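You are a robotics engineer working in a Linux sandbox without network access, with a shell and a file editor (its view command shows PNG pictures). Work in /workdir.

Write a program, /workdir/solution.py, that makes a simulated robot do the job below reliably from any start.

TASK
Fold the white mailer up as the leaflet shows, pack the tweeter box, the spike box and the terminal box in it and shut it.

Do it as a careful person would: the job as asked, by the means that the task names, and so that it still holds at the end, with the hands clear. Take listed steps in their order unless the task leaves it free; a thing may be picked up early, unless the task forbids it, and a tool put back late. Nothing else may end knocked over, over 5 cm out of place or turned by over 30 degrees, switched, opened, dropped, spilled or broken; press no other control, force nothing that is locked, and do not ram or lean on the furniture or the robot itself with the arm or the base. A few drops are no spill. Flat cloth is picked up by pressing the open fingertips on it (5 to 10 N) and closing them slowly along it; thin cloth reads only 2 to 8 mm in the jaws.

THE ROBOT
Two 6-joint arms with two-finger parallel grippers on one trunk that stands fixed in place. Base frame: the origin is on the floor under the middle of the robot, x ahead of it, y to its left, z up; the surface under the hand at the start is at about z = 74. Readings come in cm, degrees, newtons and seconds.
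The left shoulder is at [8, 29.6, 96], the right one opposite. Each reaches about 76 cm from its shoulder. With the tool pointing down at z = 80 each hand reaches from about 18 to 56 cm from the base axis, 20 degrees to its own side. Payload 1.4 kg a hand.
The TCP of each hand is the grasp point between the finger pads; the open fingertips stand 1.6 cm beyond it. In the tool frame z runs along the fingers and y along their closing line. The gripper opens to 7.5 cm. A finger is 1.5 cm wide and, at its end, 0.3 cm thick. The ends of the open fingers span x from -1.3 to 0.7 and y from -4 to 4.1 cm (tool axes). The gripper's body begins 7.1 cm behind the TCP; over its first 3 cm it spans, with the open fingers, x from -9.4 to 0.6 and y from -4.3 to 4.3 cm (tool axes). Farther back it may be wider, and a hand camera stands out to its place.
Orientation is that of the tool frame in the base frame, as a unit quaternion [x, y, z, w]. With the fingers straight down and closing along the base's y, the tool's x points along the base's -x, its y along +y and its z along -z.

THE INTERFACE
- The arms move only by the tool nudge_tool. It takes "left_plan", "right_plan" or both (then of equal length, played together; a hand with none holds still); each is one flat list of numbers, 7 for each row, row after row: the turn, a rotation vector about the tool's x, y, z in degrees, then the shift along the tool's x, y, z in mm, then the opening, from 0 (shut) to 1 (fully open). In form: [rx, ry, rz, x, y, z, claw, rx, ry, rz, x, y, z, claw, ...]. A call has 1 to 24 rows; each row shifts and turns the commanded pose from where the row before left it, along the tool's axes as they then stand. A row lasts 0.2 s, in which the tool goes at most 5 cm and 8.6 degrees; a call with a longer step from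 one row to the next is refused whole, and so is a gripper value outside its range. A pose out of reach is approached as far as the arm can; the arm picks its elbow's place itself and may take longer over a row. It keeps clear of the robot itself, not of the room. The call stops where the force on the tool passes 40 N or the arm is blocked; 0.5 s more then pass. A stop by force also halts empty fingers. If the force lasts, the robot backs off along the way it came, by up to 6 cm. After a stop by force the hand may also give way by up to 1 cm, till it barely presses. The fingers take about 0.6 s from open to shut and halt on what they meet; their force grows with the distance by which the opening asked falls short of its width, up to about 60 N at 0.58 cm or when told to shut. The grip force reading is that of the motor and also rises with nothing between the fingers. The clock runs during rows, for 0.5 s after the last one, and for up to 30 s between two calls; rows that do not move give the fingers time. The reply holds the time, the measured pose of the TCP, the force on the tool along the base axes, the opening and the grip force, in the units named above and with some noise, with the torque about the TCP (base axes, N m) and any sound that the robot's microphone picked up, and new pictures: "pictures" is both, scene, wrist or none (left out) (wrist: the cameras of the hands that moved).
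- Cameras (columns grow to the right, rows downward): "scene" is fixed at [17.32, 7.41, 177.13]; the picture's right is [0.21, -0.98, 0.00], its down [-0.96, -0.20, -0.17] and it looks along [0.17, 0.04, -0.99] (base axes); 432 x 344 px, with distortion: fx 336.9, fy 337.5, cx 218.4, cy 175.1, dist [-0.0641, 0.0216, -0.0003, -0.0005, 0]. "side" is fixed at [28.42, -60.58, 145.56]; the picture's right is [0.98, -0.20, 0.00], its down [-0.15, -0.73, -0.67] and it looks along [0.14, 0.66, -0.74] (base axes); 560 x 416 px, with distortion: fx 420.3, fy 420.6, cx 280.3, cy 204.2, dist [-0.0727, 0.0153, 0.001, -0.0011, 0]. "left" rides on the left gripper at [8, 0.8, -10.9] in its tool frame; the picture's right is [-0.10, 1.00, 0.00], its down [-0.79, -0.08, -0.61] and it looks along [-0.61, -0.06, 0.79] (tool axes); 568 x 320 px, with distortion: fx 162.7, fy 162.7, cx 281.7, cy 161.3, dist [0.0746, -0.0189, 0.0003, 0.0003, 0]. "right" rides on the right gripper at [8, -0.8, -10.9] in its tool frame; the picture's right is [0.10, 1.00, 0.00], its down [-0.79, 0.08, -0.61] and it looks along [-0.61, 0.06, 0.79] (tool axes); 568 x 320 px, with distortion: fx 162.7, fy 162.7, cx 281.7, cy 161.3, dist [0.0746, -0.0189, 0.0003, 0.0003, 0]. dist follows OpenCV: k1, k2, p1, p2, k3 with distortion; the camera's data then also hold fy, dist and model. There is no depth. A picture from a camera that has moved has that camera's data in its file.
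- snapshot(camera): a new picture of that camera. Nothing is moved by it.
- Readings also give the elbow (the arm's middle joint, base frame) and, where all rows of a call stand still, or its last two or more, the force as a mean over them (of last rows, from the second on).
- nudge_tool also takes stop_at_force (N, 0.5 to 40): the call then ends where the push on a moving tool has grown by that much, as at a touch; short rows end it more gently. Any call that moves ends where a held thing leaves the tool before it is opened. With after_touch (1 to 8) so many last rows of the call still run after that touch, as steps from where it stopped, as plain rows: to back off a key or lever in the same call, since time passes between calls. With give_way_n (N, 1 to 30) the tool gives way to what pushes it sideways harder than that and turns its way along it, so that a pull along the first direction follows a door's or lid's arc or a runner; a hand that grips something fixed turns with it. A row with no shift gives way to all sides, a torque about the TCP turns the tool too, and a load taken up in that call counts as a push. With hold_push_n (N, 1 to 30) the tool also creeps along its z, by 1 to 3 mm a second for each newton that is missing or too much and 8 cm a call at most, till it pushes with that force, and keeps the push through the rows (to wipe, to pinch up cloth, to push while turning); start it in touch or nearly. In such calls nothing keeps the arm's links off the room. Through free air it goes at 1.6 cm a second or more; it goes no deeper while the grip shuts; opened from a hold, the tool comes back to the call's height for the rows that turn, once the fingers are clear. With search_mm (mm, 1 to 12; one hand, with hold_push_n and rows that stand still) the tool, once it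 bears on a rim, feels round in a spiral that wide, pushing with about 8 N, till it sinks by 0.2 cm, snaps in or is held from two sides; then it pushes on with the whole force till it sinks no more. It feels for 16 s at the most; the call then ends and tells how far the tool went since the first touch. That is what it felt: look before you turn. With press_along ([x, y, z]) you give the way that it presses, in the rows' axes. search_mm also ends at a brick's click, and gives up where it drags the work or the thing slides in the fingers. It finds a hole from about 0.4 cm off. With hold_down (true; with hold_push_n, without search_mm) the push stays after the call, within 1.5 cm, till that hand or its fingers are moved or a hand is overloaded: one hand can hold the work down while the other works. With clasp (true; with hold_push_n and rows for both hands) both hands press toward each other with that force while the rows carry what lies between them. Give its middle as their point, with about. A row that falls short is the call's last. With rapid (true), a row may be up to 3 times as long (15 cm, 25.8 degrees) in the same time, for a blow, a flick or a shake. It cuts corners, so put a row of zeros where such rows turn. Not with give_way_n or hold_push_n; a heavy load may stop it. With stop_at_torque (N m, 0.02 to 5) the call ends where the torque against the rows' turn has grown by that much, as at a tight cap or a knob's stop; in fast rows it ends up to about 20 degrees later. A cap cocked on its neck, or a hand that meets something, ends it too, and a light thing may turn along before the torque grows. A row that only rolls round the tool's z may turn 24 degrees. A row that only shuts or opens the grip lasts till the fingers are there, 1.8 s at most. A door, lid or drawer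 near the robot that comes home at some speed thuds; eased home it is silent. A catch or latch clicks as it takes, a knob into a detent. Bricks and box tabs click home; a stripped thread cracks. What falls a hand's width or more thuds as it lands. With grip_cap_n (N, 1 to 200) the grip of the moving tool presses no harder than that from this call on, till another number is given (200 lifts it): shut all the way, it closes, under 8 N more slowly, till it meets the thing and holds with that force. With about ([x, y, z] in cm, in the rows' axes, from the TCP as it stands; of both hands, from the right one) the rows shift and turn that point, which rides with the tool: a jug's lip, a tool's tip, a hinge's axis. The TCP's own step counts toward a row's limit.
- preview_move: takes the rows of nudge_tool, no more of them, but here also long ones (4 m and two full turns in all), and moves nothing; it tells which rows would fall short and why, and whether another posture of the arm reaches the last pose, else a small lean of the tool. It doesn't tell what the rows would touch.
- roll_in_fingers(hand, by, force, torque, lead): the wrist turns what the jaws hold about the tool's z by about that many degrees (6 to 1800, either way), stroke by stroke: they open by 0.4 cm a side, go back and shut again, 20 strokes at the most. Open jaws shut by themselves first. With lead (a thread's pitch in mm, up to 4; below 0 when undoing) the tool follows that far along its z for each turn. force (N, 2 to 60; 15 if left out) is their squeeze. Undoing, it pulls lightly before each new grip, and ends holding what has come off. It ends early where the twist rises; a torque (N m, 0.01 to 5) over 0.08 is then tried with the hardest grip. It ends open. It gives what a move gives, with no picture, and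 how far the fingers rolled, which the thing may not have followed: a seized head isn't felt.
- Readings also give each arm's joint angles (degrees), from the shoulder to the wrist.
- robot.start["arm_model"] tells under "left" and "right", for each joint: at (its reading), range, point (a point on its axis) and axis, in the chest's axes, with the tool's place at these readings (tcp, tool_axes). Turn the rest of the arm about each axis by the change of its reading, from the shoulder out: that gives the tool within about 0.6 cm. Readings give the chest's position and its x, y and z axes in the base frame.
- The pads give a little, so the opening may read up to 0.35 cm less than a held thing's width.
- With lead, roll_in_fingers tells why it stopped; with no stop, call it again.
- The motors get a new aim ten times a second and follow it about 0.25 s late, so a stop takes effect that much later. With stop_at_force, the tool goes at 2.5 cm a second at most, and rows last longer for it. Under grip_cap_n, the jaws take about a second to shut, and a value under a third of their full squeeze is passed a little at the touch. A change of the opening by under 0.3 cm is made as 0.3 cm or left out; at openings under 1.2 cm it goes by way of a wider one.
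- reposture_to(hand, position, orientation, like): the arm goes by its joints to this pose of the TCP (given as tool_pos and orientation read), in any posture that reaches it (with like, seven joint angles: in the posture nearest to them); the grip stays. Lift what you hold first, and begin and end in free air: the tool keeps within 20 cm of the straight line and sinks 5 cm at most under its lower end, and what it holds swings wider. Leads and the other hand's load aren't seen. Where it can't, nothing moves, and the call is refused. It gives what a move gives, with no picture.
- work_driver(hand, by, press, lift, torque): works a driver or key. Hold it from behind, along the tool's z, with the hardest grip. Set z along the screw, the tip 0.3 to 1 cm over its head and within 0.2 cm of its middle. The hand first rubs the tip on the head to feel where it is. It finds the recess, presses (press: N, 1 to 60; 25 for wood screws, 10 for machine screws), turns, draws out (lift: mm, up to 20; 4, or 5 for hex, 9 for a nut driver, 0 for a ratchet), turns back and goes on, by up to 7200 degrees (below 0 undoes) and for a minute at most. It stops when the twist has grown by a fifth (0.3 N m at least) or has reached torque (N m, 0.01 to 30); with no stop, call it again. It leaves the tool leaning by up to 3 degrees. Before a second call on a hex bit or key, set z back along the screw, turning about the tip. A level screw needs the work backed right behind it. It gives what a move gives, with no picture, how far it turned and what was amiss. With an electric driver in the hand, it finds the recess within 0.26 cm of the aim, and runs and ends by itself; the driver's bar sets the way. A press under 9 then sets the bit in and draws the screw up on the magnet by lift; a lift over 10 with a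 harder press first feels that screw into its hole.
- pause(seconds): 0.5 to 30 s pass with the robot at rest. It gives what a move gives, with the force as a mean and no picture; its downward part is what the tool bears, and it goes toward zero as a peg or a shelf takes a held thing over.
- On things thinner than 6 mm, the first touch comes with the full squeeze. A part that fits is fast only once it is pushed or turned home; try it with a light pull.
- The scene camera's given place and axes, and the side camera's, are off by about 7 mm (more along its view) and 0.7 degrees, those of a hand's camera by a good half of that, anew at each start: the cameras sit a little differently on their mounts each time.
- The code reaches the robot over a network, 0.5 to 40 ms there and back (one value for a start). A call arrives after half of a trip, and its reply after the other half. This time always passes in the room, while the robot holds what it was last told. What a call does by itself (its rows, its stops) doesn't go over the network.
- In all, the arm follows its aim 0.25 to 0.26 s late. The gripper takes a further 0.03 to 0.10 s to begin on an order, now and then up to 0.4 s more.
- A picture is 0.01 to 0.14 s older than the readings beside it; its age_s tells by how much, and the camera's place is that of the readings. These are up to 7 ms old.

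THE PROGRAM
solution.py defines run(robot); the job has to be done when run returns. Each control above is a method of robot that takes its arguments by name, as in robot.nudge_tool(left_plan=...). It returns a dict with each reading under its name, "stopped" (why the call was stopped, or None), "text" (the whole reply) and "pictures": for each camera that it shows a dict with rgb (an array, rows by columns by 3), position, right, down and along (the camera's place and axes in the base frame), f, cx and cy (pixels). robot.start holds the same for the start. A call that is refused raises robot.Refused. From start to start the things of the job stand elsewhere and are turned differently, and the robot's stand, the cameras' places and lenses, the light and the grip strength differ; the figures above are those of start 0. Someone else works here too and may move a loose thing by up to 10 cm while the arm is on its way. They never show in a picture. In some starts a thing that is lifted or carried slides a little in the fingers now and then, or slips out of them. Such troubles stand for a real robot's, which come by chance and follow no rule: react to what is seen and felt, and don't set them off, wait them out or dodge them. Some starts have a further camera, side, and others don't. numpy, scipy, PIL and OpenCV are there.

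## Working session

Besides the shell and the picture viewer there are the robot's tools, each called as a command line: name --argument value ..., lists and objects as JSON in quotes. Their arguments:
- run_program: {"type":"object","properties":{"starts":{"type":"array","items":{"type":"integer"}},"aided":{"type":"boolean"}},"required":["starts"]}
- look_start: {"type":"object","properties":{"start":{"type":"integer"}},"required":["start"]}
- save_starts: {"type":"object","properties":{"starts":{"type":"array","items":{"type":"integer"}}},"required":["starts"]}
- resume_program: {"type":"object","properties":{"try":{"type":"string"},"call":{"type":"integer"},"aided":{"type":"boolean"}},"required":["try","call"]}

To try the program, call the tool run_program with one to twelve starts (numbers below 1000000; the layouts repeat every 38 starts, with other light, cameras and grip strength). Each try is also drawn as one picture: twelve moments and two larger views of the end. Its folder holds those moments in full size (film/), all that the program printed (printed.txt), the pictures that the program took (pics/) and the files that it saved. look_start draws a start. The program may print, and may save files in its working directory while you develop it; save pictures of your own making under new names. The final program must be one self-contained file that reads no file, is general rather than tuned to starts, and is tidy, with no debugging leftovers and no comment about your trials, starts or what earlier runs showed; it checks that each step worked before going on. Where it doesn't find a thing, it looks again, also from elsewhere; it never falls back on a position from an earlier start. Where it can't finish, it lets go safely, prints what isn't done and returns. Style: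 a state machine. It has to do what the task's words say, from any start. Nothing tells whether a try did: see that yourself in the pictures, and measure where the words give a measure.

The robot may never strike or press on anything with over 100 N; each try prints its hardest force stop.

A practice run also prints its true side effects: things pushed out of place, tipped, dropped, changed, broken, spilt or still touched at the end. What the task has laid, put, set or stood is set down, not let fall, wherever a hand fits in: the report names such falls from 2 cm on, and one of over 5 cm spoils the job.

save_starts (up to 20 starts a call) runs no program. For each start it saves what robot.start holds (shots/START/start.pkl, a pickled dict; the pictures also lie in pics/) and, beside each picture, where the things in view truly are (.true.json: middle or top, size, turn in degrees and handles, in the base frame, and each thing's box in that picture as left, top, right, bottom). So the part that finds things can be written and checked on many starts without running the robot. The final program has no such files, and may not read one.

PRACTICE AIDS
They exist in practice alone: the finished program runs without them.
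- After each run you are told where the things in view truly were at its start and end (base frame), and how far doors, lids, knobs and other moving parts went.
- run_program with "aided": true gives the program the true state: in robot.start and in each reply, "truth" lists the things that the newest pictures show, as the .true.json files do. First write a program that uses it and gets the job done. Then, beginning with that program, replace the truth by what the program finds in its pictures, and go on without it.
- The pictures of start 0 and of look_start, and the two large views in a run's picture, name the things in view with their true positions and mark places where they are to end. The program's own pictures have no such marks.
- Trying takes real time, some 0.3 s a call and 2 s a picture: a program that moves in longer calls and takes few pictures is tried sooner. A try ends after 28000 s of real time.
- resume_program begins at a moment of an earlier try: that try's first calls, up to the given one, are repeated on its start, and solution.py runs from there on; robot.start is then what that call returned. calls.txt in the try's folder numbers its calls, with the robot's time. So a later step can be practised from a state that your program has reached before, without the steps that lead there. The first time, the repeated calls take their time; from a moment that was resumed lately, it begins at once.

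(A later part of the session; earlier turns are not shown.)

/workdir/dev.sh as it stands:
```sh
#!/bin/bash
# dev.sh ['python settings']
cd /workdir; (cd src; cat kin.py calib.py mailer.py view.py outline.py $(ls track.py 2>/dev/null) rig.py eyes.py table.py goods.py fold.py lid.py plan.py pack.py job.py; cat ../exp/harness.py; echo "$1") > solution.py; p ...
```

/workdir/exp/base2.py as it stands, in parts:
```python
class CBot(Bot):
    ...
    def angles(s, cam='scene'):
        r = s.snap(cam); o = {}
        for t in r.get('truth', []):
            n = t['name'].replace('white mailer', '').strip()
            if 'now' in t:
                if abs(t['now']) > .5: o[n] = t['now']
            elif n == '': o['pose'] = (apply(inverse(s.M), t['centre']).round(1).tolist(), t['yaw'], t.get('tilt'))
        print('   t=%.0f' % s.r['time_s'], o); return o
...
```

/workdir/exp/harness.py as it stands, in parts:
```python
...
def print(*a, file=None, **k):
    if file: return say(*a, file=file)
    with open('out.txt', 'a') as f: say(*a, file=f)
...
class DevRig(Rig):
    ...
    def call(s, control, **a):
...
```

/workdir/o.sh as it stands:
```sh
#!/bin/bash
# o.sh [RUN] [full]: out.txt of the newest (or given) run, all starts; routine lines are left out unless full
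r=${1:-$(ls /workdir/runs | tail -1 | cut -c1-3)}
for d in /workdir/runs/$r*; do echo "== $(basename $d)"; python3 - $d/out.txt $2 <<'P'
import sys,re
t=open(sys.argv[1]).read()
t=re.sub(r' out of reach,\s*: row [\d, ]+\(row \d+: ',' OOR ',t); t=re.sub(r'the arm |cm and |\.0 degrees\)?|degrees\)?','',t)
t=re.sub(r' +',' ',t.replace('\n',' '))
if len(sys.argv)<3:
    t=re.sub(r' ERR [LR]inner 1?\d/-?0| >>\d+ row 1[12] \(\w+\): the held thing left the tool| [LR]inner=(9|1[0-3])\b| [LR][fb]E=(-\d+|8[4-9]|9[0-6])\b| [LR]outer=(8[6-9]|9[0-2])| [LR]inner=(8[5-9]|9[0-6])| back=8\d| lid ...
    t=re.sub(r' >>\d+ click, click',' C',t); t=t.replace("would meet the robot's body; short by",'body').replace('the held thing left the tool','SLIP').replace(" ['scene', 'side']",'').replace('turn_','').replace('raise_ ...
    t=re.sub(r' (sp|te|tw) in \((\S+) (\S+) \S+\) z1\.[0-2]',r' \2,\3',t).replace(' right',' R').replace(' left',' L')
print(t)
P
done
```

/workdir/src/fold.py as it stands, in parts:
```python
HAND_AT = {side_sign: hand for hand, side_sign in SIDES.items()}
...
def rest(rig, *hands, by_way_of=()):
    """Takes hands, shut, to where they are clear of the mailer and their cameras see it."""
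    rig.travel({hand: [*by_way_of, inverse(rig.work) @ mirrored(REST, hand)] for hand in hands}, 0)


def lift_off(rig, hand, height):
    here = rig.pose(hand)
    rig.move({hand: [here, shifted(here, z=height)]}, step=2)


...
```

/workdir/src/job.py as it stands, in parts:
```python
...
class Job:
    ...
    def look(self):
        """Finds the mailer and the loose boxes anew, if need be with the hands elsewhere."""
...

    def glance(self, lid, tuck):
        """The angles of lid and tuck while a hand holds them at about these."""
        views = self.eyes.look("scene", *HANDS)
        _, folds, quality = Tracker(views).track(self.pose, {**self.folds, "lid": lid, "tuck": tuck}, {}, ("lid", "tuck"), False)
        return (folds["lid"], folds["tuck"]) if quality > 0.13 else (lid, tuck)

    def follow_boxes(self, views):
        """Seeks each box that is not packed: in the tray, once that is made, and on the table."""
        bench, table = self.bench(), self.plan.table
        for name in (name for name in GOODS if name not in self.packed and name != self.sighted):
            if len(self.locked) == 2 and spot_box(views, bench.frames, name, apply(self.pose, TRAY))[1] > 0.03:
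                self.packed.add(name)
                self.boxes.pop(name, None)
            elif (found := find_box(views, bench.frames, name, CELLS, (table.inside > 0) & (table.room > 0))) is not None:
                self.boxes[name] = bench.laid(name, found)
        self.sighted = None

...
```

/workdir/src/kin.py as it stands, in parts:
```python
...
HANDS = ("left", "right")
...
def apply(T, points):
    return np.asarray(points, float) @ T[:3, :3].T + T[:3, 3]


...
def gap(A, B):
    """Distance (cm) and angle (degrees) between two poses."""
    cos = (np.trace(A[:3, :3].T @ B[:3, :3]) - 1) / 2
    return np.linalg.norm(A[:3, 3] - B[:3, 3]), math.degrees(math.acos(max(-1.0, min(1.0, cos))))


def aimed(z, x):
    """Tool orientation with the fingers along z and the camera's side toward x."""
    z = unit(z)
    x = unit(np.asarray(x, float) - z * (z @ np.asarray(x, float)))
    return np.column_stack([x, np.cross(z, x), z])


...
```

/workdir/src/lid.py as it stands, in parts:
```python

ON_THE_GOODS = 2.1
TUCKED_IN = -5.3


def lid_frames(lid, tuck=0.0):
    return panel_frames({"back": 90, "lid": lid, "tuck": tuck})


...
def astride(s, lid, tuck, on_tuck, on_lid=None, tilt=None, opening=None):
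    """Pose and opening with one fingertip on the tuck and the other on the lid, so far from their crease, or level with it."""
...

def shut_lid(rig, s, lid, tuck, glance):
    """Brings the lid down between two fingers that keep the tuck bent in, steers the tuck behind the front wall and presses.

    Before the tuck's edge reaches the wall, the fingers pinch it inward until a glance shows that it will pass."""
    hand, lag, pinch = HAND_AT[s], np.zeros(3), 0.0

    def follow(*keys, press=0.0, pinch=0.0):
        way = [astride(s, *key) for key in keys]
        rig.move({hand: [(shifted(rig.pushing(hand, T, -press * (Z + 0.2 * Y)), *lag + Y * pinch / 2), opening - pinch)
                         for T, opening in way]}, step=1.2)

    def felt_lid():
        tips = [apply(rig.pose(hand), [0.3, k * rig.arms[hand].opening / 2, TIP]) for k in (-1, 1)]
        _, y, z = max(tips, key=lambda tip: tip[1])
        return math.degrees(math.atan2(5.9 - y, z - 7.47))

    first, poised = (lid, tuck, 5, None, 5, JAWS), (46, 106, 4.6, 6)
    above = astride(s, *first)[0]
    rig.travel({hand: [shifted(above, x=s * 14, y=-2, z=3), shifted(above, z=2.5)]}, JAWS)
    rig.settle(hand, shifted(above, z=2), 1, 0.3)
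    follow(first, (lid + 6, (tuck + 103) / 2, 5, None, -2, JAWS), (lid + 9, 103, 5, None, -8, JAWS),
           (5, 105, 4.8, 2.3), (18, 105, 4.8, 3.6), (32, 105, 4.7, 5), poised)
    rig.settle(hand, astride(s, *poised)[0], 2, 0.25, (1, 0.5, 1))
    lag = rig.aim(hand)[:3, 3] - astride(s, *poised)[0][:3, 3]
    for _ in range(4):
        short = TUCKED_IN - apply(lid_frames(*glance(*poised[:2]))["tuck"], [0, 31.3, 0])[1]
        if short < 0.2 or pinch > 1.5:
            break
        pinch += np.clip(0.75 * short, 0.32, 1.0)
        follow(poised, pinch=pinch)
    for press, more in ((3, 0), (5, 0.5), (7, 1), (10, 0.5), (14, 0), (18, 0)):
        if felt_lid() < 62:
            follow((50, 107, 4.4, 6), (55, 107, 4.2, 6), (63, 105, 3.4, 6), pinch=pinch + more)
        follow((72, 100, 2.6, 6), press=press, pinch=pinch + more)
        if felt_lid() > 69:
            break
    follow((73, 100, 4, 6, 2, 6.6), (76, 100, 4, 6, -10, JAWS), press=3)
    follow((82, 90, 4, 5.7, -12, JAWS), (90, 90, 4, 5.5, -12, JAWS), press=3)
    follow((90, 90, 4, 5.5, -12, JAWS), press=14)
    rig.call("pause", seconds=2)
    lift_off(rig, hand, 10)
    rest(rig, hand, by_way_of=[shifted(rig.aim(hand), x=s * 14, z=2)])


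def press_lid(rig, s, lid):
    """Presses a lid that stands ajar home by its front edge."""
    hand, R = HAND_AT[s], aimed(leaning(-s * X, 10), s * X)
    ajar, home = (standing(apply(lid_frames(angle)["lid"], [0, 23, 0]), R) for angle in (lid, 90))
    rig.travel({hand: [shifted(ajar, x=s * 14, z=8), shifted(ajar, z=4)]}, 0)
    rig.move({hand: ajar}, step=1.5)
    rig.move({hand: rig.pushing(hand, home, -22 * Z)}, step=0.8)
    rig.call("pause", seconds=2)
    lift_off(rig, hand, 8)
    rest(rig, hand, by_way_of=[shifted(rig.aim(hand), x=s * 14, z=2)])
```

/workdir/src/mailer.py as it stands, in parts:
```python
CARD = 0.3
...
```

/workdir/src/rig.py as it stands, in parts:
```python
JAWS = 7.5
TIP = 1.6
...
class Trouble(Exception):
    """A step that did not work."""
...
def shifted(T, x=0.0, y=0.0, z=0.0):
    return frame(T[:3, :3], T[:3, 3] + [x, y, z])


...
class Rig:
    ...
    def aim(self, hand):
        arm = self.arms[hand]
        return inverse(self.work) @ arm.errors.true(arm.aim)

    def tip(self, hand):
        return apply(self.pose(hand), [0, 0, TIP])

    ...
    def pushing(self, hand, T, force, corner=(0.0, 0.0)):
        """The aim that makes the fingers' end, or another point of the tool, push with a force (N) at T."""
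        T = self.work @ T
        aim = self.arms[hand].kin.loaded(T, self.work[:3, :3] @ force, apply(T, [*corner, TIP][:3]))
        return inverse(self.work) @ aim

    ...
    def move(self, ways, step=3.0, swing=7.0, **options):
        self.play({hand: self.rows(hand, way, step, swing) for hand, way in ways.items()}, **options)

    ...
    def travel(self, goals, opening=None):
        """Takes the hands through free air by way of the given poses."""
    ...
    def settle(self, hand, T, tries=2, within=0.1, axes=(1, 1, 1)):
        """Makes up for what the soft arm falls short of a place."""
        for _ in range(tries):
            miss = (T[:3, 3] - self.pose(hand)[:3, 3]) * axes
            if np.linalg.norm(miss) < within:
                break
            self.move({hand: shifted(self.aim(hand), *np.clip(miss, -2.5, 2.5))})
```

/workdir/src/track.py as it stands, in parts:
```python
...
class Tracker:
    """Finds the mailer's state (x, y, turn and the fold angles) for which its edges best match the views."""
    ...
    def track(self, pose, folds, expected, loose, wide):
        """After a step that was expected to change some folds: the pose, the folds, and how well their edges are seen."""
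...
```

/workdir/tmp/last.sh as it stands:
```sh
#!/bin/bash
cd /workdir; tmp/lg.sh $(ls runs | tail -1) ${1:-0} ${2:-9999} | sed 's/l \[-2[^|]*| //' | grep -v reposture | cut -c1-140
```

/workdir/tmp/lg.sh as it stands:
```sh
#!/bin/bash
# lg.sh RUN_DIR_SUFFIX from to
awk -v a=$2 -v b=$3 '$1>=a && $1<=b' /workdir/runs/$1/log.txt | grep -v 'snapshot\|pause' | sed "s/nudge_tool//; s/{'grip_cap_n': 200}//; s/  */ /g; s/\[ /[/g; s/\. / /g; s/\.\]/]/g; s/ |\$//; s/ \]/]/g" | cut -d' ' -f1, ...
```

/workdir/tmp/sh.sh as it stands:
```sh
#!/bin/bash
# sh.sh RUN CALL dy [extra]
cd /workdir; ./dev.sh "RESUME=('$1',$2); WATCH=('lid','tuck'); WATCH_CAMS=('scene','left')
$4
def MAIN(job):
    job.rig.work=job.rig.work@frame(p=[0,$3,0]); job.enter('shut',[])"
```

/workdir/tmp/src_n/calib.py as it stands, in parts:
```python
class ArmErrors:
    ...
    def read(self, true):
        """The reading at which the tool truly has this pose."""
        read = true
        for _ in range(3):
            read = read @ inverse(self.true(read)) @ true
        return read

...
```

```bash
cd /workdir; for d in runs/103* runs/104*; do echo -n "$(basename $d) "; sed -n '/ shut/,$p' $d/out.txt | tr '\n' ' ' | cut -c1-170; echo; done; cat off.py; grep -n "def \|^[A-Z_]* =" src/fold.py src/pack.py src/eyes.py src/view.py src/kin.py | cut -c1-150
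```

```text
103_start0 #554 shut        lid=90 tuck=86 DONE t=885 real 1390 

103_start10 #539 shut        lid=91 tuck=85 DONE t=916 real 1448 

103_start11 #560 shut     >>565 row 4 (right): the held thing left the tool      lid=90 tuck=87 DONE t=904 real 1445 

103_start13 #523 shut     >>528 row 3 (right): the held thing left the tool      lid=91 tuck=85 DONE t=878 real 1388 

103_start14 #563 shut     >>569 row 3 (right): the held thing left the tool      lid=91 tuck=90 DONE t=904 real 1418 

103_start15 #617 shut        lid=90 tuck=86 DONE t=966 real 1473 

103_start17 #674 shut        lid=90 tuck=86 DONE t=1081 real 1559 

103_start2 #581 shut     >>586 row 1 (right): the held thing left the tool      lid=91 tuck=85 DONE t=973 real 1496 

103_start21 #658 shut     >>664 row 4 (right): the held thing left the tool      lid=91 tuck=85 DONE t=982 real 1512 

103_start3 #530 shut        lid=91 tuck=85 DONE t=910 real 1449 

103_start6 #574 shut     >>579 row 3 (right): the held thing left the tool      lid=90 tuck=86 moved (0.0 0.9 0) DONE t=965 real 1540 

103_start8 #632 shut        lid=91 tuck=85 DONE t=966 real 1478 

104_start50 #546 shut     >>551 row 4 (right): the held thing left the tool      lid=91 tuck=85 DONE t=930 real 1244 

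104_start56 #594 shut        lid=91 tuck=85 DONE t=965 real 1282 

104_start57 #541 shut        lid=91 tuck=85 DONE t=922 real 1222 

104_start58 #482 shut     >>488 row 4 (right): the held thing left the tool      lid=91 tuck=85 DONE t=853 real 1165 

104_start60 #531 shut        lid=90 tuck=86 DONE t=910 real 1236 

104_start61 #554 shut     >>560 row 2 (right): the held thing left the tool      lid=90 tuck=90 DONE t=927 real 1244 

104_start62 #649 shut        lid=90 tuck=86 DONE t=1037 real 1388 

104_start63 #508 shut     >>513 row 3 (right): the held thing left the tool      lid=90 tuck=86 DONE t=897 real 1263 

104_start64 #580 shut     >>586 row 3 (right): the held thing left the tool   >>587 row 1 (right): the held thing left the tool      lid=56 tuck=47 Lwing=113 moved (-0.2 0.9 1) ERR L

104_start66 #562 shut        lid=91 tuck=90 DONE t=917 real 1265 

104_start67 #517 shut        lid=90 tuck=86 DONE t=872 real 1250 

104_start69 #544 shut        lid=90 tuck=86 DONE t=913 real 1240 

"""offline helpers"""
import sys,time,pickle,glob,os; sys.path[:0]=['/workdir']
import tl
for f in 'kin calib mailer view outline track rig eyes table goods fold lid plan pack job'.split():
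    if os.path.exists(f'/workdir/src/{f}.py'): exec(compile(open(f'/workdir/src/{f}.py').read(),f'src/{f}.py','exec'))
np.set_printoptions(precision=2,suppress=True,linewidth=170)
def unpack(d):
    v=View.__new__(View); v.__dict__.update(d); v.rgb=v.rgb.astype(np.float32)+4; v.wood=np.array([.37,.03]); return v
def setup(st):
    class R: start=tl.start(st)
    g=Rig(R); return g,Eyes(g)
def survey(st,run='078'):
    g,e=setup(st); V=[e.place(unpack(d)) for d in pickle.load(open(f'/workdir/runs/{run}_start{st}/views.pkl','rb'))]
    F=[v for v in V if v.camera not in HANDS]; H=[v for v in V if v.camera in HANDS]
    c=f'/workdir/tmp/cal_{run}_{st}.pkl'
    if os.path.exists(c):
        x,e.fixed,B=pickle.load(open(c,'rb'))
        for h in HANDS: g.arms[h].errors.x=x[h]
        for v in V: e.place(v)
    else:
        B=search_blank(F,(15,65),(-30,35),np.arange(0,360,4)); B=fit_mailer(F[:1],B,{},{},(8,4,3))[0]
        B=e.calibrate(H,F,B); pickle.dump(({h:g.arms[h].errors.x for h in HANDS},e.fixed,B),open(c,'wb'))
    x,y,a=tl.flatpose(tl.truth(st)); M=level(x,y,np.degrees(a))
    return g,e,F,H,B,B@inverse(M)
class Unp(pickle.Unpickler):
    def persistent_load(s,i): return None if i=='robot' else globals().get(i) or globals()[i.replace('Dev','')]
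def ck(run,n): return Unp(open(glob.glob(f'/workdir/runs/{run}/ck_{n}.pkl')[0],'rb')).load()
def look(run,n=None):
    d=pickle.load(open(run if n is None else f'/workdir/runs/{run}/look_{n:03d}.pkl','rb'))
    d['views']=[unpack_png(v) for v in d['views']]; return d
def unpack_png(d):
    v=View.__new__(View); v.__dict__.update(d); v.rgb=cv2.imdecode(v.rgb,1).astype(np.float32)+4; return v
src/fold.py:3:HAND_AT = {side_sign: hand for hand, side_sign in SIDES.items()}
src/fold.py:4:PALM = (0.3, 0.0, -7.1)
src/fold.py:5:REST = frame(aimed(leaning(X, 10), -X), [35, 29, 95])
src/fold.py:8:def cos_sin(degrees):
src/fold.py:12:def rest(rig, *hands, by_way_of=()):
src/fold.py:17:def lift_off(rig, hand, height):
src/fold.py:22:def let_go(rig, hand):
src/fold.py:30:def hold(rig, hand, T, force):
src/fold.py:38:def hold_base(rig, hand, x, y, R, force, by_way_of=(), z=CARD):
src/fold.py:47:    def __init__(self, x, y, out, length):
src/fold.py:50:    def along(self, angle):
src/fold.py:53:    def ahead(self, angle):
src/fold.py:56:    def at(self, angle, radius, off):
src/fold.py:60:def pry(rig, hand, crease, camera_side, press, lift, top, give, tilt=7.0, opening=JAWS):
src/fold.py:62:    def turned(angle):
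src/fold.py:67:    def at_edge(angle, beyond=0.0):
src/fold.py:86:def pry_front(rig):
src/fold.py:95:def hold_for_back(rig):
src/fold.py:99:def pry_back(rig):
src/fold.py:108:def fold_back(rig, felt, raised):
src/fold.py:112:    def at(y, z, lean):
src/fold.py:115:    def behind(angle, radius=5.5):
src/fold.py:136:ROUND_THE_LID = [standing([-14, 16, 23], aimed(leaning(X - Y, 35), -X)), standing([-14, 3, 23], aimed(leaning(X, 20), -X)),
src/fold.py:140:def fold_front(rig, felt):
src/fold.py:144:    def behind(angle, radius=5.3):
src/fold.py:160:def slide_by_front_wall(rig, front, goal):
src/fold.py:177:def over_the_tray(s):
src/fold.py:183:def hold_for_side(rig, s, aside=5.5):
src/fold.py:188:def leave_the_tray(rig, s):
src/fold.py:193:def within_roll(rig, hand, T, limit=114):
src/fold.py:195:    def roll(pose):
src/fold.py:202:def fold_ear(rig, s, e):
src/fold.py:206:    def key(angle, outer=None, push=2.0):
src/fold.py:224:def pry_side(rig, s):
src/fold.py:228:def roll_side(rig, s, felt, sprung):
src/fold.py:234:    def key(out, z, lean, opening, push_out=0.0, push_up=0.0):
src/fold.py:251:def open_exactly(rig, hand, width, within):
src/fold.py:262:def lock_side(rig, s, felt):
src/fold.py:267:    def palm(z, force=0.0):
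src/fold.py:280:def straddle_side(rig, s):
src/pack.py:3:SLOTS = {"spike box": (-5.7, -18, 0.0), "terminal box": (5.2, 18, 0.0), "tweeter box": (-0.3, 0, 0.7)}
src/pack.py:4:GRIP_HEIGHT = 1.0
src/pack.py:5:PACKING_LEANS = (24, 19, 29, 15, 33)
src/pack.py:6:OPEN_FINGERS = np.array([(x, s * y, z) for s in (-1, 1) for x, y, z in ((0.7, 4.2, TIP), (-0.9, 4.2, TIP), (-2, 4.9, 0.4), (0.7, 4.9, 0.
src/pack.py:9:def like_turns(name):
src/pack.py:13:def grips(name, leans, skews=(0,)):
src/pack.py:19:def rim_of(name, pose):
src/pack.py:27:    def __init__(self, rig, table, frames, boxes, caution=0):
src/pack.py:32:    def card_gap(self, centres, radii):
src/pack.py:37:    def reaches(self, hand, T, margin, clearance=0.6):
src/pack.py:48:    def can_take(self, hand, name, T):
src/pack.py:59:    def hands_for(self, pose):
src/pack.py:62:    def packing_grip(self, name, pose):
src/pack.py:67:    def spots(self, name, hand, busy):
src/pack.py:78:    def laid(self, name, pose):
src/pack.py:82:    def takes(self, hand, name):
src/pack.py:87:    def parking(self, name, busy):
src/pack.py:98:    def carrying(self, hand, start, goal):
src/pack.py:106:    def following(self, hand, points):
src/pack.py:110:        def pose(point, roll):
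src/pack.py:126:    def drawing(self, name, busy):
src/pack.py:141:    def clearing(self, name, now, later, must_grip):
src/pack.py:143:        def clear_of(busy):
src/pack.py:158:def way_down(rig, hand, T):
src/pack.py:166:def take(rig, hand, name, T):
src/pack.py:177:def holds(rig, hand, name):
src/pack.py:181:def check_held(rig, hand, name):
src/pack.py:186:def set_down(rig, hand, name, T, opening):
src/pack.py:193:def beside_the_tray(s, lean=24):
src/pack.py:197:def put_in_the_tray(rig, hand, name, lean, high):
src/eyes.py:3:def mirrored(T, hand):
src/eyes.py:9:def gazing(x, y, z, heading, lean, roll):
src/eyes.py:13:ASIDE = frame(turn(Z, 35) @ aimed(leaning(X, 15), -X), [27, 45, 101])
src/eyes.py:14:CALIBRATION_POSES = [gazing(*numbers) for numbers in (
src/eyes.py:23:    def __init__(self, rig):
src/eyes.py:27:    def look(self, *cameras):
src/eyes.py:36:    def place(self, view):
src/eyes.py:52:    def calibrate(self, hand_views, fixed_views, blank):
src/view.py:3:TABLE = 74.0
src/view.py:4:ROBOT_PLATE = np.array([[-12.0, -47.0, 83.5], [17.0, 47.0, 89.5]])
src/view.py:7:def grid(xs, ys, z):
src/view.py:11:def level(x, y, yaw):
src/view.py:15:def yaw_of(T):
src/view.py:19:def crosses_block(eye, points, block):
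src/view.py:26:def gripper_blocks(opening):
src/view.py:36:    def __init__(self, picture):
src/view.py:47:    def project(self, points, pose=None):
src/view.py:57:    def sees(self, points):
src/view.py:70:    def looks_down_on(self, points):
src/view.py:74:    def sample(self, pixels, image=None):
src/view.py:80:    def tint(self, rgb):
src/view.py:85:    def unlike_wood(self, rgb):
src/view.py:89:    def balance(self):
src/view.py:99:    def materials(self, points):
src/kin.py:12:HANDS = ("left", "right")
src/kin.py:15:def unit(v):
src/kin.py:20:def turn(axis, degrees):
src/kin.py:25:def rotvec(R):
src/kin.py:29:def frame(R=None, p=None):
src/kin.py:38:def inverse(T):
src/kin.py:42:def apply(T, points):
src/kin.py:46:def hinge(point, axis, degrees):
src/kin.py:51:def twist(x, about=(0, 0, 0)):
src/kin.py:57:def blend(A, B, s):
src/kin.py:62:def gap(A, B):
src/kin.py:68:def aimed(z, x):
src/kin.py:75:def wrap(degrees):
src/kin.py:85:    def __init__(self, model, chest):
src/kin.py:104:    def links(self, q):
src/kin.py:112:    def forward(self, q):
src/kin.py:115:    def loaded(self, T, force, point):
src/kin.py:123:    def spheres(self, T):
src/kin.py:136:    def eased(self, T, margin=3.0):
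src/kin.py:149:    def solve(self, T):
```

```bash
cd /workdir; cp src/lid.py tmp/lid_pinchloop.py; python3 - <<'P'
import re
t=open('src/lid.py').read()
a=t.index('def shut_lid'); b=t.index('def press_lid')
new='''def shut_lid(rig, s, lid, tuck, glance):
    """Brings the lid down between two fingers that keep the tuck bent in, steers the tuck behind the front wall and presses.

    The fingers pinch as far as their place on the lid asks; where the tuck comes to stand on the wall, they go up and pinch more."""
    hand, lag = HAND_AT[s], np.zeros(3)

    def follow(*keys, press=0.0, scale=1.0):
        way = [astride(s, lid, tuck, *(scale * np.array(places[:2])), *places[2:]) if scale != 1 else astride(s, lid, tuck, *places)
               for lid, tuck, *places in keys]
        rig.move({hand: [(shifted(rig.pushing(hand, T, -press * (Z + 0.2 * Y)), *lag), opening) for T, opening in way]}, step=1.2)

    def felt():
        """The lid's angle, and how far from the tuck the rear fingertip lies on it."""
        tips = [apply(rig.pose(hand), [0.3, k * rig.arms[hand].opening / 2, TIP]) for k in (-1, 1)]
        _, y, z = max(tips, key=lambda tip: tip[1])
        return math.degrees(math.atan2(5.9 - y, z - 7.47)), np.clip(11.44 - math.hypot(5.9 - y, z - 7.47), 3.5, 6.5)

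    first = (lid, tuck, 5, None, 5, JAWS)
    above = astride(s, *first)[0]
    rig.travel({hand: [shifted(above, x=s * 14, y=-2, z=3), shifted(above, z=2.5)]}, JAWS)
    rig.settle(hand, shifted(above, z=2), 1, 0.3)
    follow(first, (lid + 6, (tuck + 103) / 2, 5, None, -2, JAWS), (lid + 9, 103, 5, None, -8, JAWS),
           (5, 105, 4.8, 2.3), (18, 105, 4.8, 3.6), (32, 105, 4.7, 5), (46, 106, 4.6, 6))
    for bend in (111, 115, 119):
        glance(felt()[0], 105)
        for _ in range(2):
            lag, on_lid = rig.lag(hand), felt()[1]
            follow((44, bend, 0.77 * on_lid, on_lid))
        lag, on_lid = rig.lag(hand), felt()[1]
        follow((55, bend, 0.7 * on_lid, on_lid), (63, bend - 3, 0.6 * on_lid, on_lid))
        follow((72, 102, 2.6, on_lid), press=3)
        if felt()[0] > 62:
            break
        lag = np.zeros(3)
        follow((55, bend, 0.7 * on_lid, on_lid), (44, bend, 0.77 * on_lid, on_lid))
    else:
        raise Trouble("the tuck does not pass behind the front wall")
    for press in (5, 7, 10, 14):
        if felt()[0] < 69:
            follow((72, 102, 2.6, on_lid), press=press)
    follow((73, 100, 4, 6, 2, 6.6), (76, 100, 4, 6, -10, JAWS), press=3)
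    follow((82, 90, 4, 5.7, -12, JAWS), (90, 90, 4, 5.5, -12, JAWS), press=3)
    follow((90, 90, 4, 5.5, -12, JAWS), press=14)
    rig.call("pause", seconds=2)
    lift_off(rig, hand, 10)
    rest(rig, hand, by_way_of=[shifted(rig.aim(hand), x=s * 14, z=2)])


'''
new=new.replace('''    def follow(*keys, press=0.0, scale=1.0):
        way = [astride(s, lid, tuck, *(scale * np.array(places[:2])), *places[2:]) if scale != 1 else astride(s, lid, tuck, *places)
               for lid, tuck, *places in keys]
''','''    def follow(*keys, press=0.0):
        way = [astride(s, *key) for key in keys]
''')
t=t[:a]+new+t[b:]
t=t.replace('TUCKED_IN = -5.3\n','')
open('src/lid.py','w').write(t)
t=open('src/job.py').read()
a=t.index('    def glance'); b=t.index('    def follow_boxes')
t=t[:a]+'''    def glance(self, lid, tuck):
        """Finds the mailer's place anew while a hand holds lid and tuck at about these angles."""
        views = self.eyes.look("scene", *HANDS)
        pose, folds, quality = Tracker(views).track(self.pose, {**self.folds, "lid": lid, "tuck": tuck}, {}, ("lid", "tuck"), False)
        if quality > 0.1 and gap(pose, self.pose)[0] < 3:
            self.rig.work = self.pose = pose
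        return folds["lid"], folds["tuck"]

'''+t[b:]
open('src/job.py','w').write(t)
P
tmp/sh.sh 104_start64 580 -0.9
```

```text
(no output)
```

resume_program --try "104_start64" --call 580 --aided true

```text
start 64: the program ran to its end; ended at 956 s after 50 calls; force stops 0; side effects: none; picture: runs/109_start64/film.png
truly, at the start (base frame, cm): white mailer middle [27.1, 9.8, 74.1], turned -94.0 degrees; tweeter box middle [24.7, 43.1, 74.9], turned -5.0 degrees; white mailer inside top [27.5, 9.8, 74.3], turned -94.0 degrees; spike box middle [33.2, -30.6, 74.8], turned -93.0 degrees; terminal box middle [35.9, -16.9, 74.8], turned 94.0 degrees; white mailer right outer wall middle [26.2, -4.2, 74.1], turned to -0.0 degrees (shut 90.0, open 0.0); white mailer right wall top middle [25.9, -8.1, 74.1], turned to 0.0 degrees (shut 90.0, open 0.0); white mailer right inner wall middle [25.7, -12.0, 74.1], turned to 0.0 degrees (shut 90.0, open 0.0); white mailer right back ear middle [35.7, -3.4, 74.1], turned to 0.0 degrees (shut 90.0, open 0.0); white mailer right front ear middle [16.9, -2.2, 74.1], turned to -0.0 degrees (shut 90.0, open 0.0); white mailer back wall middle [36.6, 9.2, 74.1], turned to -0.0 degrees (shut 90.0, open 0.0); white mailer left outer wall middle [28.0, 23.8, 74.1], turned to -0.0 degrees (shut 90.0, open 0.0); white mailer right lid wing middle [45.2, -3.3, 74.1], turned to 0.0 degrees (shut 90.0, open 0.0); white mailer front wall middle [17.6, 10.4, 74.1], turned to -0.0 degrees (shut 90.0, open 0.0); white mailer left wall top middle [28.2, 27.8, 74.1], turned to 0.0 degrees (shut 90.0, open 0.0); white mailer left back ear middle [37.3, 21.8, 74.1], turned to 0.0 degrees (shut 90.0, open 0.0)
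truly, at the end (base frame, cm): white mailer middle [41.0, 0.8, 74.1], turned -86.0 degrees; tweeter box middle [41.3, 0.9, 75.2], turned -87.0 degrees; white mailer inside top [41.4, 0.8, 74.3], turned -86.0 degrees; spike box middle [40.6, 6.7, 75.1], turned -176.0 degrees; terminal box middle [41.6, -4.9, 75.1], turned 4.0 degrees; white mailer left wall top middle [40.4, 10.8, 81.5], turned to 78.6 degrees (shut 90.0, open 0.0); white mailer left lid wing middle [40.0, 9.9, 82.5], turned to 91.3 degrees (shut 90.0, open 0.0); white mailer right wall top middle [41.7, -9.2, 81.5], turned to 77.7 degrees (shut 90.0, open 0.0); white mailer right lid wing middle [41.1, -8.2, 82.5], turned to 93.3 degrees (shut 90.0, open 0.0); white mailer left outer wall middle [40.4, 11.2, 77.8], turned to 89.7 degrees (shut 90.0, open 0.0); white mailer right outer wall middle [41.7, -9.5, 77.8], turned to 89.7 degrees (shut 90.0, open 0.0); white mailer right inner wall middle [41.6, -8.8, 78.0], turned to 101.6 degrees (shut 90.0, open 0.0); white mailer tuck flap middle [34.2, 0.4, 87.4], turned to 46.2 degrees (shut 90.0, open 0.0); red plug middle [43.8, -50.6, 74.7], turned -90.0 degrees; white mailer lid middle [42.1, 0.9, 84.8], turned to 53.7 degrees (shut 90.0, open 0.0); red lead middle [31.4, -53.0, 74.3]
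truly, parts that move: white mailer right outer wall turns from 90 (shut) to 0 (open) degrees: -0 at the start, -0 to 89.7 on the way, 89.7 at the end; white mailer right wall top turns from 90 (shut) to 0 (open) degrees: 0 at the start, 0 to 78.6 on the way, 77.7 at the end; white mailer right inner wall turns from 90 (shut) to 0 (open) degrees: 0 at the start, 0 to 101.6 on the way, 101.6 at the end; white mailer right back ear turns from 90 (shut) to 0 (open) degrees: 0 at the start, 0 to 0 on the way, 0 at the end; white mailer right front ear turns from 90 (shut) to 0 (open) degrees: -0 at the start, -0 to -0 on the way, -0 at the end; white mailer back wall turns from 90 (shut) to 0 (open) degrees: -0 at the start, -0 to 91.1 on the way, 91 at the end; white mailer left outer wall turns from 90 (shut) to 0 (open) degrees: -0 at the start, -0 to 89.7 on the way, 89.7 at the end; white mailer right lid wing turns from 90 (shut) to 0 (open) degrees: 0 at the start, 0 to 93.5 on the way, 93.3 at the end
DONE
```

```bash
cd /workdir; tmp/last.sh; ./o.sh
```

```text
581 r [1.3 8.5 25.6] z [-21 13] aim [1.2 8.5 25.6] F [-0 0 0] g 7.5 | lid=-10 tuck=51 M(0.2 1.0 -1)
584 r [1.1 8.5 24.9] z [-20 12] aim [1 8.6 25.2] F [-2 3 1] g 7.5 | lid=-10 tuck=51 M(0.2 1.0 -1)
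587 r [1.1 -1.6 12.5] z [-16 -1] aim [1.2 -1.3 11.5] F [-0 0 2] g 6.8 | lid=47 tuck=81 M(0.2 1.0 -1)
594 r [1.2 -1.5 12.5] z [-16 -1] aim [1.3 -0.9 11.7] F [1 -2 4] g 4.5 | lid=47 tuck=107 M(0.2 0.1 -1)
597 r [1.1 -1.6 12.6] z [-16 -2] aim [1.2 -0.7 12] F [-0 -0 1] g 4.6 | lid=47 tuck=103 M(0.2 0.3 -1)
600 r [1.2 -1.4 12.6] z [-15 -2] aim [1.2 -0.7 12] F [2 -5 4] g 4.6 | lid=47 tuck=103 M(0.2 0.3 -1)
603 r [1.1 -2.2 11.4] z [-16 8] aim [1.2 -1.9 9.9] F [1 -1 6] g 4.6 | lid=56 tuck=103 M(0.2 0.3 -1)
606 r [1.2 -3.1 8.9] z [-16 15] aim [2 -3.7 7.3] F [1 -2 3] g 4.8 | lid=74 tuck=90 M(0.2 0.5 -1)
609 r [1.3 -3.1 8.8] z [-15 -11] aim [1.6 -3 8.1] F [2 -3 3] g 7.4 | lid=86 tuck=56 M(0.4 1.4 2)
612 r [1.1 -3.3 8.7] z [-15 -12] aim [1.6 -3.6 7] F [-1 0 10] g 7.4 | lid=86 tuck=51 M(0.4 1.4 2)
615 r [1.1 -3.5 8.4] z [-14 -12] aim [3.1 -5.8 4] F [-0 1 18] g 7.4 | lid=87 tuck=45 M(0.4 1.4 2)
619 r [1.5 -3.4 18.2] z [-14 -11] aim [1.1 -3.5 18.3] F [3 -3 -2] g 7.5 | lid=54 tuck=46 M(0.4 1.3 2)
622 r [29.2 -4.8 19.2] z [0 10] aim [29.3 -5 19.4] F [0 3 1] g 0.0 | lid=54 tuck=46 M(0.4 1.3 2)
== 109_start64
#580 shut G 48,81:-7.9/47,81:-7.8 >>597 row 2 (right): SLIP lid=55 tuck=46 Lwing=95 moved (0.1 1.1 2) DONE t=956 real 60 
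```

```bash
cd /workdir; python3 - <<'P'
t=open('src/lid.py').read()
a=t.index('    def felt():'); b=t.index('    first = (lid')
t=t[:a]+'''    def felt():
        """The angles of lid and tuck between the fingertips, and how far from their crease these lie on each."""
        tips = [apply(rig.pose(hand), [0.3, k * rig.arms[hand].opening / 2, TIP])[1:] for k in (-1, 1)]
        front, back = sorted(tips, key=lambda tip: tip[0])
        lid, reach = bearing(back - LID_HINGE)
        lid_and_tuck, on_tuck = bearing(front - apply(lid_frames(lid)["lid"], [0, 24.66, CARD / 2])[1:])
        return lid, lid_and_tuck - lid, on_tuck, 11.44 - reach

'''+t[b:]
t=t.replace('''def shut_lid(''','''def bearing(offset):
    """For a place (y, z) on a flap's outside, from its crease: how far the flap leans forward from upright, and the distance."""
    distance = np.linalg.norm(offset)
    return math.degrees(math.atan2(-offset[0], offset[1]) + CARD / 2 / distance), distance


def shut_lid(''')
t=t.replace("ON_THE_GOODS = 2.1\n","ON_THE_GOODS = 2.1\nLID_HINGE = np.array([5.9, 7.47])\n")
a=t.index('    for bend in (111'); b=t.index('    else:\n        raise Trouble("the tuck does')
t=t[:a]+'''    for bend in (112, 116, 120):
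        for _ in range(5):
            glance(*felt()[:2])
            lag, (lid, tuck, on_tuck, on_lid) = rig.lag(hand), felt()
            print('   F %.0f %.0f %.1f %.1f' % felt())
            if tuck > bend - 3:
                break
            follow((lid, bend + 1, on_tuck, on_lid))
        passing = (55, max(tuck, bend), min(on_tuck, 4.2), on_lid)
        follow(passing, (63, bend - 3, min(on_tuck, 3.4), on_lid))
        follow((72, 102, 2.6, on_lid), press=3)
        if felt()[0] > 63:
            break
        lag = np.zeros(3)
        follow(passing, (44, *passing[1:]))
'''+t[b:]
t=t.replace("felt()[0] < 69","felt()[0] < 70")
open('src/lid.py','w').write(t)
P
tmp/sh.sh 104_start64 580 -0.9
```

```text
(no output)
```

resume_program --try "104_start64" --call 580 --aided true

```text
start 64: the program ran to its end; ended at 980 s after 75 calls; force stops 0; side effects: none; picture: runs/110_start64/film.png
truly, at the start (base frame, cm): white mailer middle [27.1, 9.8, 74.1], turned -94.0 degrees; tweeter box middle [24.7, 43.1, 74.9], turned -5.0 degrees; white mailer inside top [27.5, 9.8, 74.3], turned -94.0 degrees; spike box middle [33.2, -30.6, 74.8], turned -93.0 degrees; terminal box middle [35.9, -16.9, 74.8], turned 94.0 degrees; white mailer right outer wall middle [26.2, -4.2, 74.1], turned to -0.0 degrees (shut 90.0, open 0.0); white mailer right wall top middle [25.9, -8.1, 74.1], turned to 0.0 degrees (shut 90.0, open 0.0); white mailer right inner wall middle [25.7, -12.0, 74.1], turned to 0.0 degrees (shut 90.0, open 0.0); white mailer right back ear middle [35.7, -3.4, 74.1], turned to 0.0 degrees (shut 90.0, open 0.0); white mailer right front ear middle [16.9, -2.2, 74.1], turned to -0.0 degrees (shut 90.0, open 0.0);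 white mailer back wall middle [36.6, 9.2, 74.1], turned to -0.0 degrees (shut 90.0, open 0.0); white mailer left outer wall middle [28.0, 23.8, 74.1], turned to -0.0 degrees (shut 90.0, open 0.0); white mailer right lid wing middle [45.2, -3.3, 74.1], turned to 0.0 degrees (shut 90.0, open 0.0); white mailer front wall middle [17.6, 10.4, 74.1], turned to -0.0 degrees (shut 90.0, open 0.0); white mailer left wall top middle [28.2, 27.8, 74.1], turned to 0.0 degrees (shut 90.0, open 0.0); white mailer left back ear middle [37.3, 21.8, 74.1], turned to 0.0 degrees (shut 90.0, open 0.0)
truly, at the end (base frame, cm): white mailer middle [53.2, 4.8, 74.1], turned -66.0 degrees; tweeter box middle [52.7, 4.9, 75.2], turned -67.0 degrees; spike box middle [50.1, 10.5, 75.1], turned -157.0 degrees; terminal box middle [55.1, -0.7, 75.1], turned 24.0 degrees; white mailer left wall top middle [49.2, 14.0, 81.5], turned to 78.3 degrees (shut 90.0, open 0.0); white mailer left lid wing middle [49.1, 13.0, 82.6], turned to 91.3 degrees (shut 90.0, open 0.0); white mailer left outer wall middle [49.0, 14.3, 77.8], turned to 89.7 degrees (shut 90.0, open 0.0); white mailer left inner wall middle [49.3, 13.7, 78.0], turned to 101.0 degrees (shut 90.0, open 0.0); red plug middle [43.8, -50.6, 74.7], turned -90.0 degrees; white mailer tuck flap middle [47.1, 2.1, 87.2], turned to 52.6 degrees (shut 90.0, open 0.0); red lead middle [31.4, -53.0, 74.3]; white mailer lid middle [54.2, 5.3, 84.8], turned to 53.2 degrees (shut 90.0, open 0.0); red plug middle [43.8, -55.4, 74.7], turned -90.0 degrees; white mailer front wall middle [47.8, 2.5, 77.8], turned to 91.0 degrees (shut 90.0, open 0.0); white mailer right lid wing middle [56.4, -3.6, 82.6], turned to 93.2 degrees (shut 90.0, open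 0.0); white mailer right wall top middle [57.2, -4.3, 81.5], turned to 77.5 degrees (shut 90.0, open 0.0)
truly, parts that move: white mailer right outer wall turns from 90 (shut) to 0 (open) degrees: -0 at the start, -0 to 89.8 on the way, 89.8 at the end; white mailer right wall top turns from 90 (shut) to 0 (open) degrees: 0 at the start, 0 to 78.6 on the way, 77.5 at the end; white mailer right inner wall turns from 90 (shut) to 0 (open) degrees: 0 at the start, 0 to 101.8 on the way, 101.8 at the end; white mailer right back ear turns from 90 (shut) to 0 (open) degrees: 0 at the start, 0 to 0 on the way, 0 at the end; white mailer right front ear turns from 90 (shut) to 0 (open) degrees: -0 at the start, -0 to 89.6 on the way, 89.6 at the end; white mailer back wall turns from 90 (shut) to 0 (open) degrees: -0 at the start, -0 to 91 on the way, 91 at the end; white mailer left outer wall turns from 90 (shut) to 0 (open) degrees: -0 at the start, -0 to 89.7 on the way, 89.7 at the end; white mailer right lid wing turns from 90 (shut) to 0 (open) degrees: 0 at the start, 0 to 93.5 on the way, 93.2 at the end
DONE
```

```bash
cd /workdir; tmp/last.sh; ./o.sh
```

```text
581 r [1.3 8.4 25.5] z [-21 13] aim [1.2 8.5 25.6] F [1 -2 -1] g 7.5 | lid=-10 tuck=51 M(0.2 1.0 -1)
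584 r [1 8.6 25.3] z [-21 13] aim [1 8.7 25.2] F [2 -2 -2] g 7.5 | lid=-10 tuck=51 M(0.2 1.0 -1)
587 r [1.1 -1.6 12.4] z [-16 -0] aim [1.2 -1.3 11.5] F [1 -1 3] g 6.5 | lid=48 tuck=84 M(0.2 1.0 -1)
594 r [1.2 -1.8 11.1] z [-15 12] aim [1.3 -1.3 10.9] F [-1 0 2] g 5.3 | lid=60 tuck=84 M(-0.0 1.7 1)
597 r [1.2 -1.7 11] z [-15 12] aim [1.3 -1.3 10.9] F [1 -4 2] g 5.3 | lid=60 tuck=84 M(-0.0 1.7 1)
604 r [1.3 -2.7 10.6] z [-15 22] aim [1.3 -2.3 10.6] F [-1 -0 2] g 4.2 | lid=66 tuck=73 M(0.1 2.0 1)
611 r [1.2 -3.2 10.4] z [-15 44] aim [1.2 -3.3 10.2] F [0 -1 2] g 3.1 | lid=69 tuck=69 M(-0.2 2.6 4)
618 r [1.2 -4.8 10.2] z [-14 70] aim [1.3 -4.8 9.9] F [-0 -0 1] g 2.8 | lid=71 tuck=68 M(-0.1 2.0 4)
625 r [1.3 -6.1 9.5] z [-13 60] aim [1.7 -6.3 9] F [0 -0 1] g 3.8 | lid=74 tuck=66 M(0.3 0.5 2)
628 r [1.4 -5.5 11.7] z [-11 63] aim [1.6 -5.8 11] F [1 -1 -1] g 3.8 | lid=65 tuck=63 M(0.2 1.4 4)
631 r [1.5 -6.1 7.9] z [-10 60] aim [1.8 -6.5 7.3] F [1 -0 2] g 3.2 | lid=76 tuck=63 M(0.2 1.5 4)
634 r [1.3 -3.7 8.7] z [-15 -11] aim [1.4 -3.6 8.2] F [1 -5 0] g 7.4 | lid=82 tuck=58 M(-0.4 6.3 9)
637 r [1.2 -4.4 7.6] z [-14 -13] aim [1.4 -4.2 7.1] F [2 -4 1] g 7.4 | lid=82 tuck=57 M(-0.6 6.7 9)
640 r [1.7 -6 4.1] z [-12 -18] aim [2.1 -6.3 3.3] F [1 -5 5] g 7.4 | lid=86 tuck=57 M(-0.6 6.7 9)
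644 r [1.7 -6 13.7] z [-20 -0] aim [1.8 -6.1 14] F [-1 3 1] g 7.5 | lid=53 tuck=53 M(-0.6 6.8 9)
647 r [27.3 -18.7 19.6] z [2 10] aim [27.2 -18.4 19.4] F [0 2 0] g 0.0 | lid=53 tuck=53 M(-0.6 6.8 9)
== 110_start64
#580 shut G 50,83:-7.8/48,82:-7.7 F 47 86 4.5 4.6 >>594 row 3 (right): SLIP G 62,85:-8.0/60,84:-8.0 F 59 90 3.5 3.7 G 67,73:-9.0/66,73:-9.0 F 66 78 3.0 2.2 G 69,71:-9.2/69,69:-9.3 F 69 76 2.8 0.4 G 72,66:-9.5/71,68:-9.4 F 72 67 2.9 -1.5 lid=42 tuck=84 Lwing=95 Rwing=89 moved (0.1 4.0 8) POSE ERR (0.2 -2.8 -1) ERR lid 42/53 ERR tuck 84/53 DONE t=979 real 108 
```

```bash
cd /workdir; python3 - <<'P'
t=open('src/lid.py').read()
a=t.index('def shut_lid'); b=t.index('def press_lid')
t=t[:a]+'''def shut_lid(rig, s, lid, tuck, glance):
    """Brings the lid down between two fingers that keep the tuck bent in, steers the tuck behind the front wall and presses.

    Where the tuck is not bent far enough, or comes to stand on the wall, the hand goes back up and comes again, better aimed."""
    hand, lag, bias = HAND_AT[s], np.zeros(3), 0.0

    def follow(*keys, press=0.0):
        way = [astride(s, *key) for key in keys]
        rig.move({hand: [(shifted(rig.pushing(hand, T, -press * (Z + 0.2 * Y)), *lag), opening) for T, opening in way]}, step=1.2)

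    def felt():
        """The angles of lid and tuck between the fingertips."""
        tips = [apply(rig.pose(hand), [0.3, k * rig.arms[hand].opening / 2, TIP])[1:] for k in (-1, 1)]
        front, back = sorted(tips, key=lambda tip: tip[0])
        lid = bearing(back - LID_HINGE)
        return lid, bearing(front - apply(lid_frames(lid)["lid"], [0, 24.66, CARD / 2])[1:]) - lid

    first, poised = (lid, tuck, 5, None, 5, JAWS), (44, 111, 4.7, 5.9)
    above = astride(s, *first)[0]
    rig.travel({hand: [shifted(above, x=s * 14, y=-2, z=3), shifted(above, z=2.5)]}, JAWS)
    rig.settle(hand, shifted(above, z=2), 1, 0.3)
    follow(first, (lid + 6, (tuck + 103) / 2, 5, None, -2, JAWS), (lid + 9, 103, 5, None, -8, JAWS))
    lag = np.array([0.2, 0.2, -1.0])
    for _ in range(6):
        follow((5, 107, 4.8, 2.3), (18, 110, 4.8, 3.6), (32, 111, 4.8, 5), poised)
        glance(*felt())
        print('   F %.0f %.0f' % felt(), lag)
        if abs(felt()[1] - 112.5 - 12 * bias) < 5.5:
            follow((55, 111, 4.2, 6), (63, 107, 3.4, 6))
            follow((72, 100, 2.6, 6), press=3)
            if felt()[0] > 63:
                break
            bias, lag = bias + 0.3, lag + 0.3 * Y
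            follow((55, 107, 4.2, 6), poised)
        else:
            lag = lag + np.clip(astride(s, *poised)[0][:3, 3] + bias * Y - rig.pose(hand)[:3, 3], -1, 1)
        follow((28, 90, 4.8, 4.6), (8, 85, 4.8, 2.6))
    else:
        raise Trouble("the tuck does not pass behind the front wall")
    for press in (5, 7, 10, 14):
        if felt()[0] < 70:
            follow((72, 100, 2.6, 6), press=press)
    follow((73, 100, 4, 6, 2, 6.6), (76, 100, 4, 6, -10, JAWS), press=3)
    follow((82, 90, 4, 5.7, -12, JAWS), (90, 90, 4, 5.5, -12, JAWS), press=3)
    follow((90, 90, 4, 5.5, -12, JAWS), press=14)
    rig.call("pause", seconds=2)
    lift_off(rig, hand, 10)
    rest(rig, hand, by_way_of=[shifted(rig.aim(hand), x=s * 14, z=2)])


'''+t[b:]
t=t.replace('''how far the flap leans forward from upright, and the distance."""
    distance = np.linalg.norm(offset)
    return math.degrees(math.atan2(-offset[0], offset[1]) + CARD / 2 / distance), distance
''','''how far the flap leans forward from upright."""
    return math.degrees(math.atan2(-offset[0], offset[1]) + CARD / 2 / np.linalg.norm(offset))
''')
open('src/lid.py','w').write(t)
P
tmp/sh.sh 104_start64 580 -0.9
```

```text
(no output)
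```

resume_program --try "104_start64" --call 580 --aided true

```text
start 64: the program ran to its end; ended at 972 s after 63 calls; force stops 0; side effects: none; picture: runs/111_start64/film.png
truly, at the start (base frame, cm): white mailer middle [27.1, 9.8, 74.1], turned -94.0 degrees; tweeter box middle [24.7, 43.1, 74.9], turned -5.0 degrees; white mailer inside top [27.5, 9.8, 74.3], turned -94.0 degrees; spike box middle [33.2, -30.6, 74.8], turned -93.0 degrees; terminal box middle [35.9, -16.9, 74.8], turned 94.0 degrees; white mailer right outer wall middle [26.2, -4.2, 74.1], turned to -0.0 degrees (shut 90.0, open 0.0); white mailer right wall top middle [25.9, -8.1, 74.1], turned to 0.0 degrees (shut 90.0, open 0.0); white mailer right inner wall middle [25.7, -12.0, 74.1], turned to 0.0 degrees (shut 90.0, open 0.0); white mailer right back ear middle [35.7, -3.4, 74.1], turned to 0.0 degrees (shut 90.0, open 0.0); white mailer right front ear middle [16.9, -2.2, 74.1], turned to -0.0 degrees (shut 90.0, open 0.0); white mailer back wall middle [36.6, 9.2, 74.1], turned to -0.0 degrees (shut 90.0, open 0.0); white mailer left outer wall middle [28.0, 23.8, 74.1], turned to -0.0 degrees (shut 90.0, open 0.0); white mailer right lid wing middle [45.2, -3.3, 74.1], turned to 0.0 degrees (shut 90.0, open 0.0); white mailer front wall middle [17.6, 10.4, 74.1], turned to -0.0 degrees (shut 90.0, open 0.0); white mailer left wall top middle [28.2, 27.8, 74.1], turned to 0.0 degrees (shut 90.0, open 0.0); white mailer left back ear middle [37.3, 21.8, 74.1], turned to 0.0 degrees (shut 90.0, open 0.0)
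truly, at the end (base frame, cm): white mailer middle [43.4, 0.6, 74.1], turned -79.0 degrees; tweeter box middle [43.7, 0.9, 75.2], turned -80.0 degrees; white mailer inside top [43.8, 0.7, 74.3], turned -79.0 degrees; spike box middle [42.2, 6.6, 75.1], turned -169.0 degrees; terminal box middle [44.8, -4.9, 75.1], turned 11.0 degrees; white mailer left wall top middle [41.5, 10.5, 81.5], turned to 78.8 degrees (shut 90.0, open 0.0); white mailer left lid wing middle [41.1, 9.5, 82.5], turned to 91.3 degrees (shut 90.0, open 0.0); white mailer right lid wing middle [44.6, -8.3, 82.5], turned to 93.2 degrees (shut 90.0, open 0.0); white mailer right wall top middle [45.3, -9.2, 81.5], turned to 77.9 degrees (shut 90.0, open 0.0); white mailer left outer wall middle [41.4, 10.8, 77.8], turned to 89.7 degrees (shut 90.0, open 0.0); white mailer right outer wall middle [45.3, -9.5, 77.8], turned to 89.7 degrees (shut 90.0, open 0.0); white mailer right inner wall middle [45.2, -8.8, 78.0], turned to 101.4 degrees (shut 90.0, open 0.0); white mailer tuck flap middle [36.6, -0.7, 87.5], turned to 43.2 degrees (shut 90.0, open 0.0); red plug middle [43.8, -50.6, 74.7], turned -90.0 degrees; red lead middle [31.4, -53.0, 74.3]; white mailer lid middle [44.4, 0.8, 84.7], turned to 54.2 degrees (shut 90.0, open 0.0)
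truly, parts that move: white mailer right outer wall turns from 90 (shut) to 0 (open) degrees: -0 at the start, -0 to 89.7 on the way, 89.7 at the end; white mailer right wall top turns from 90 (shut) to 0 (open) degrees: 0 at the start, 0 to 78.6 on the way, 77.9 at the end; white mailer right inner wall turns from 90 (shut) to 0 (open) degrees: 0 at the start, 0 to 101.4 on the way, 101.4 at the end; white mailer right back ear turns from 90 (shut) to 0 (open) degrees: 0 at the start, 0 to 0 on the way, 0 at the end; white mailer right front ear turns from 90 (shut) to 0 (open) degrees: -0 at the start, -0 to 89.5 on the way, 89.5 at the end; white mailer back wall turns from 90 (shut) to 0 (open) degrees: -0 at the start, -0 to 91.1 on the way, 91 at the end; white mailer left outer wall turns from 90 (shut) to 0 (open) degrees: -0 at the start, -0 to 89.7 on the way, 89.7 at the end; white mailer right lid wing turns from 90 (shut) to 0 (open) degrees: 0 at the start, 0 to 93.5 on the way, 93.2 at the end
DONE
```

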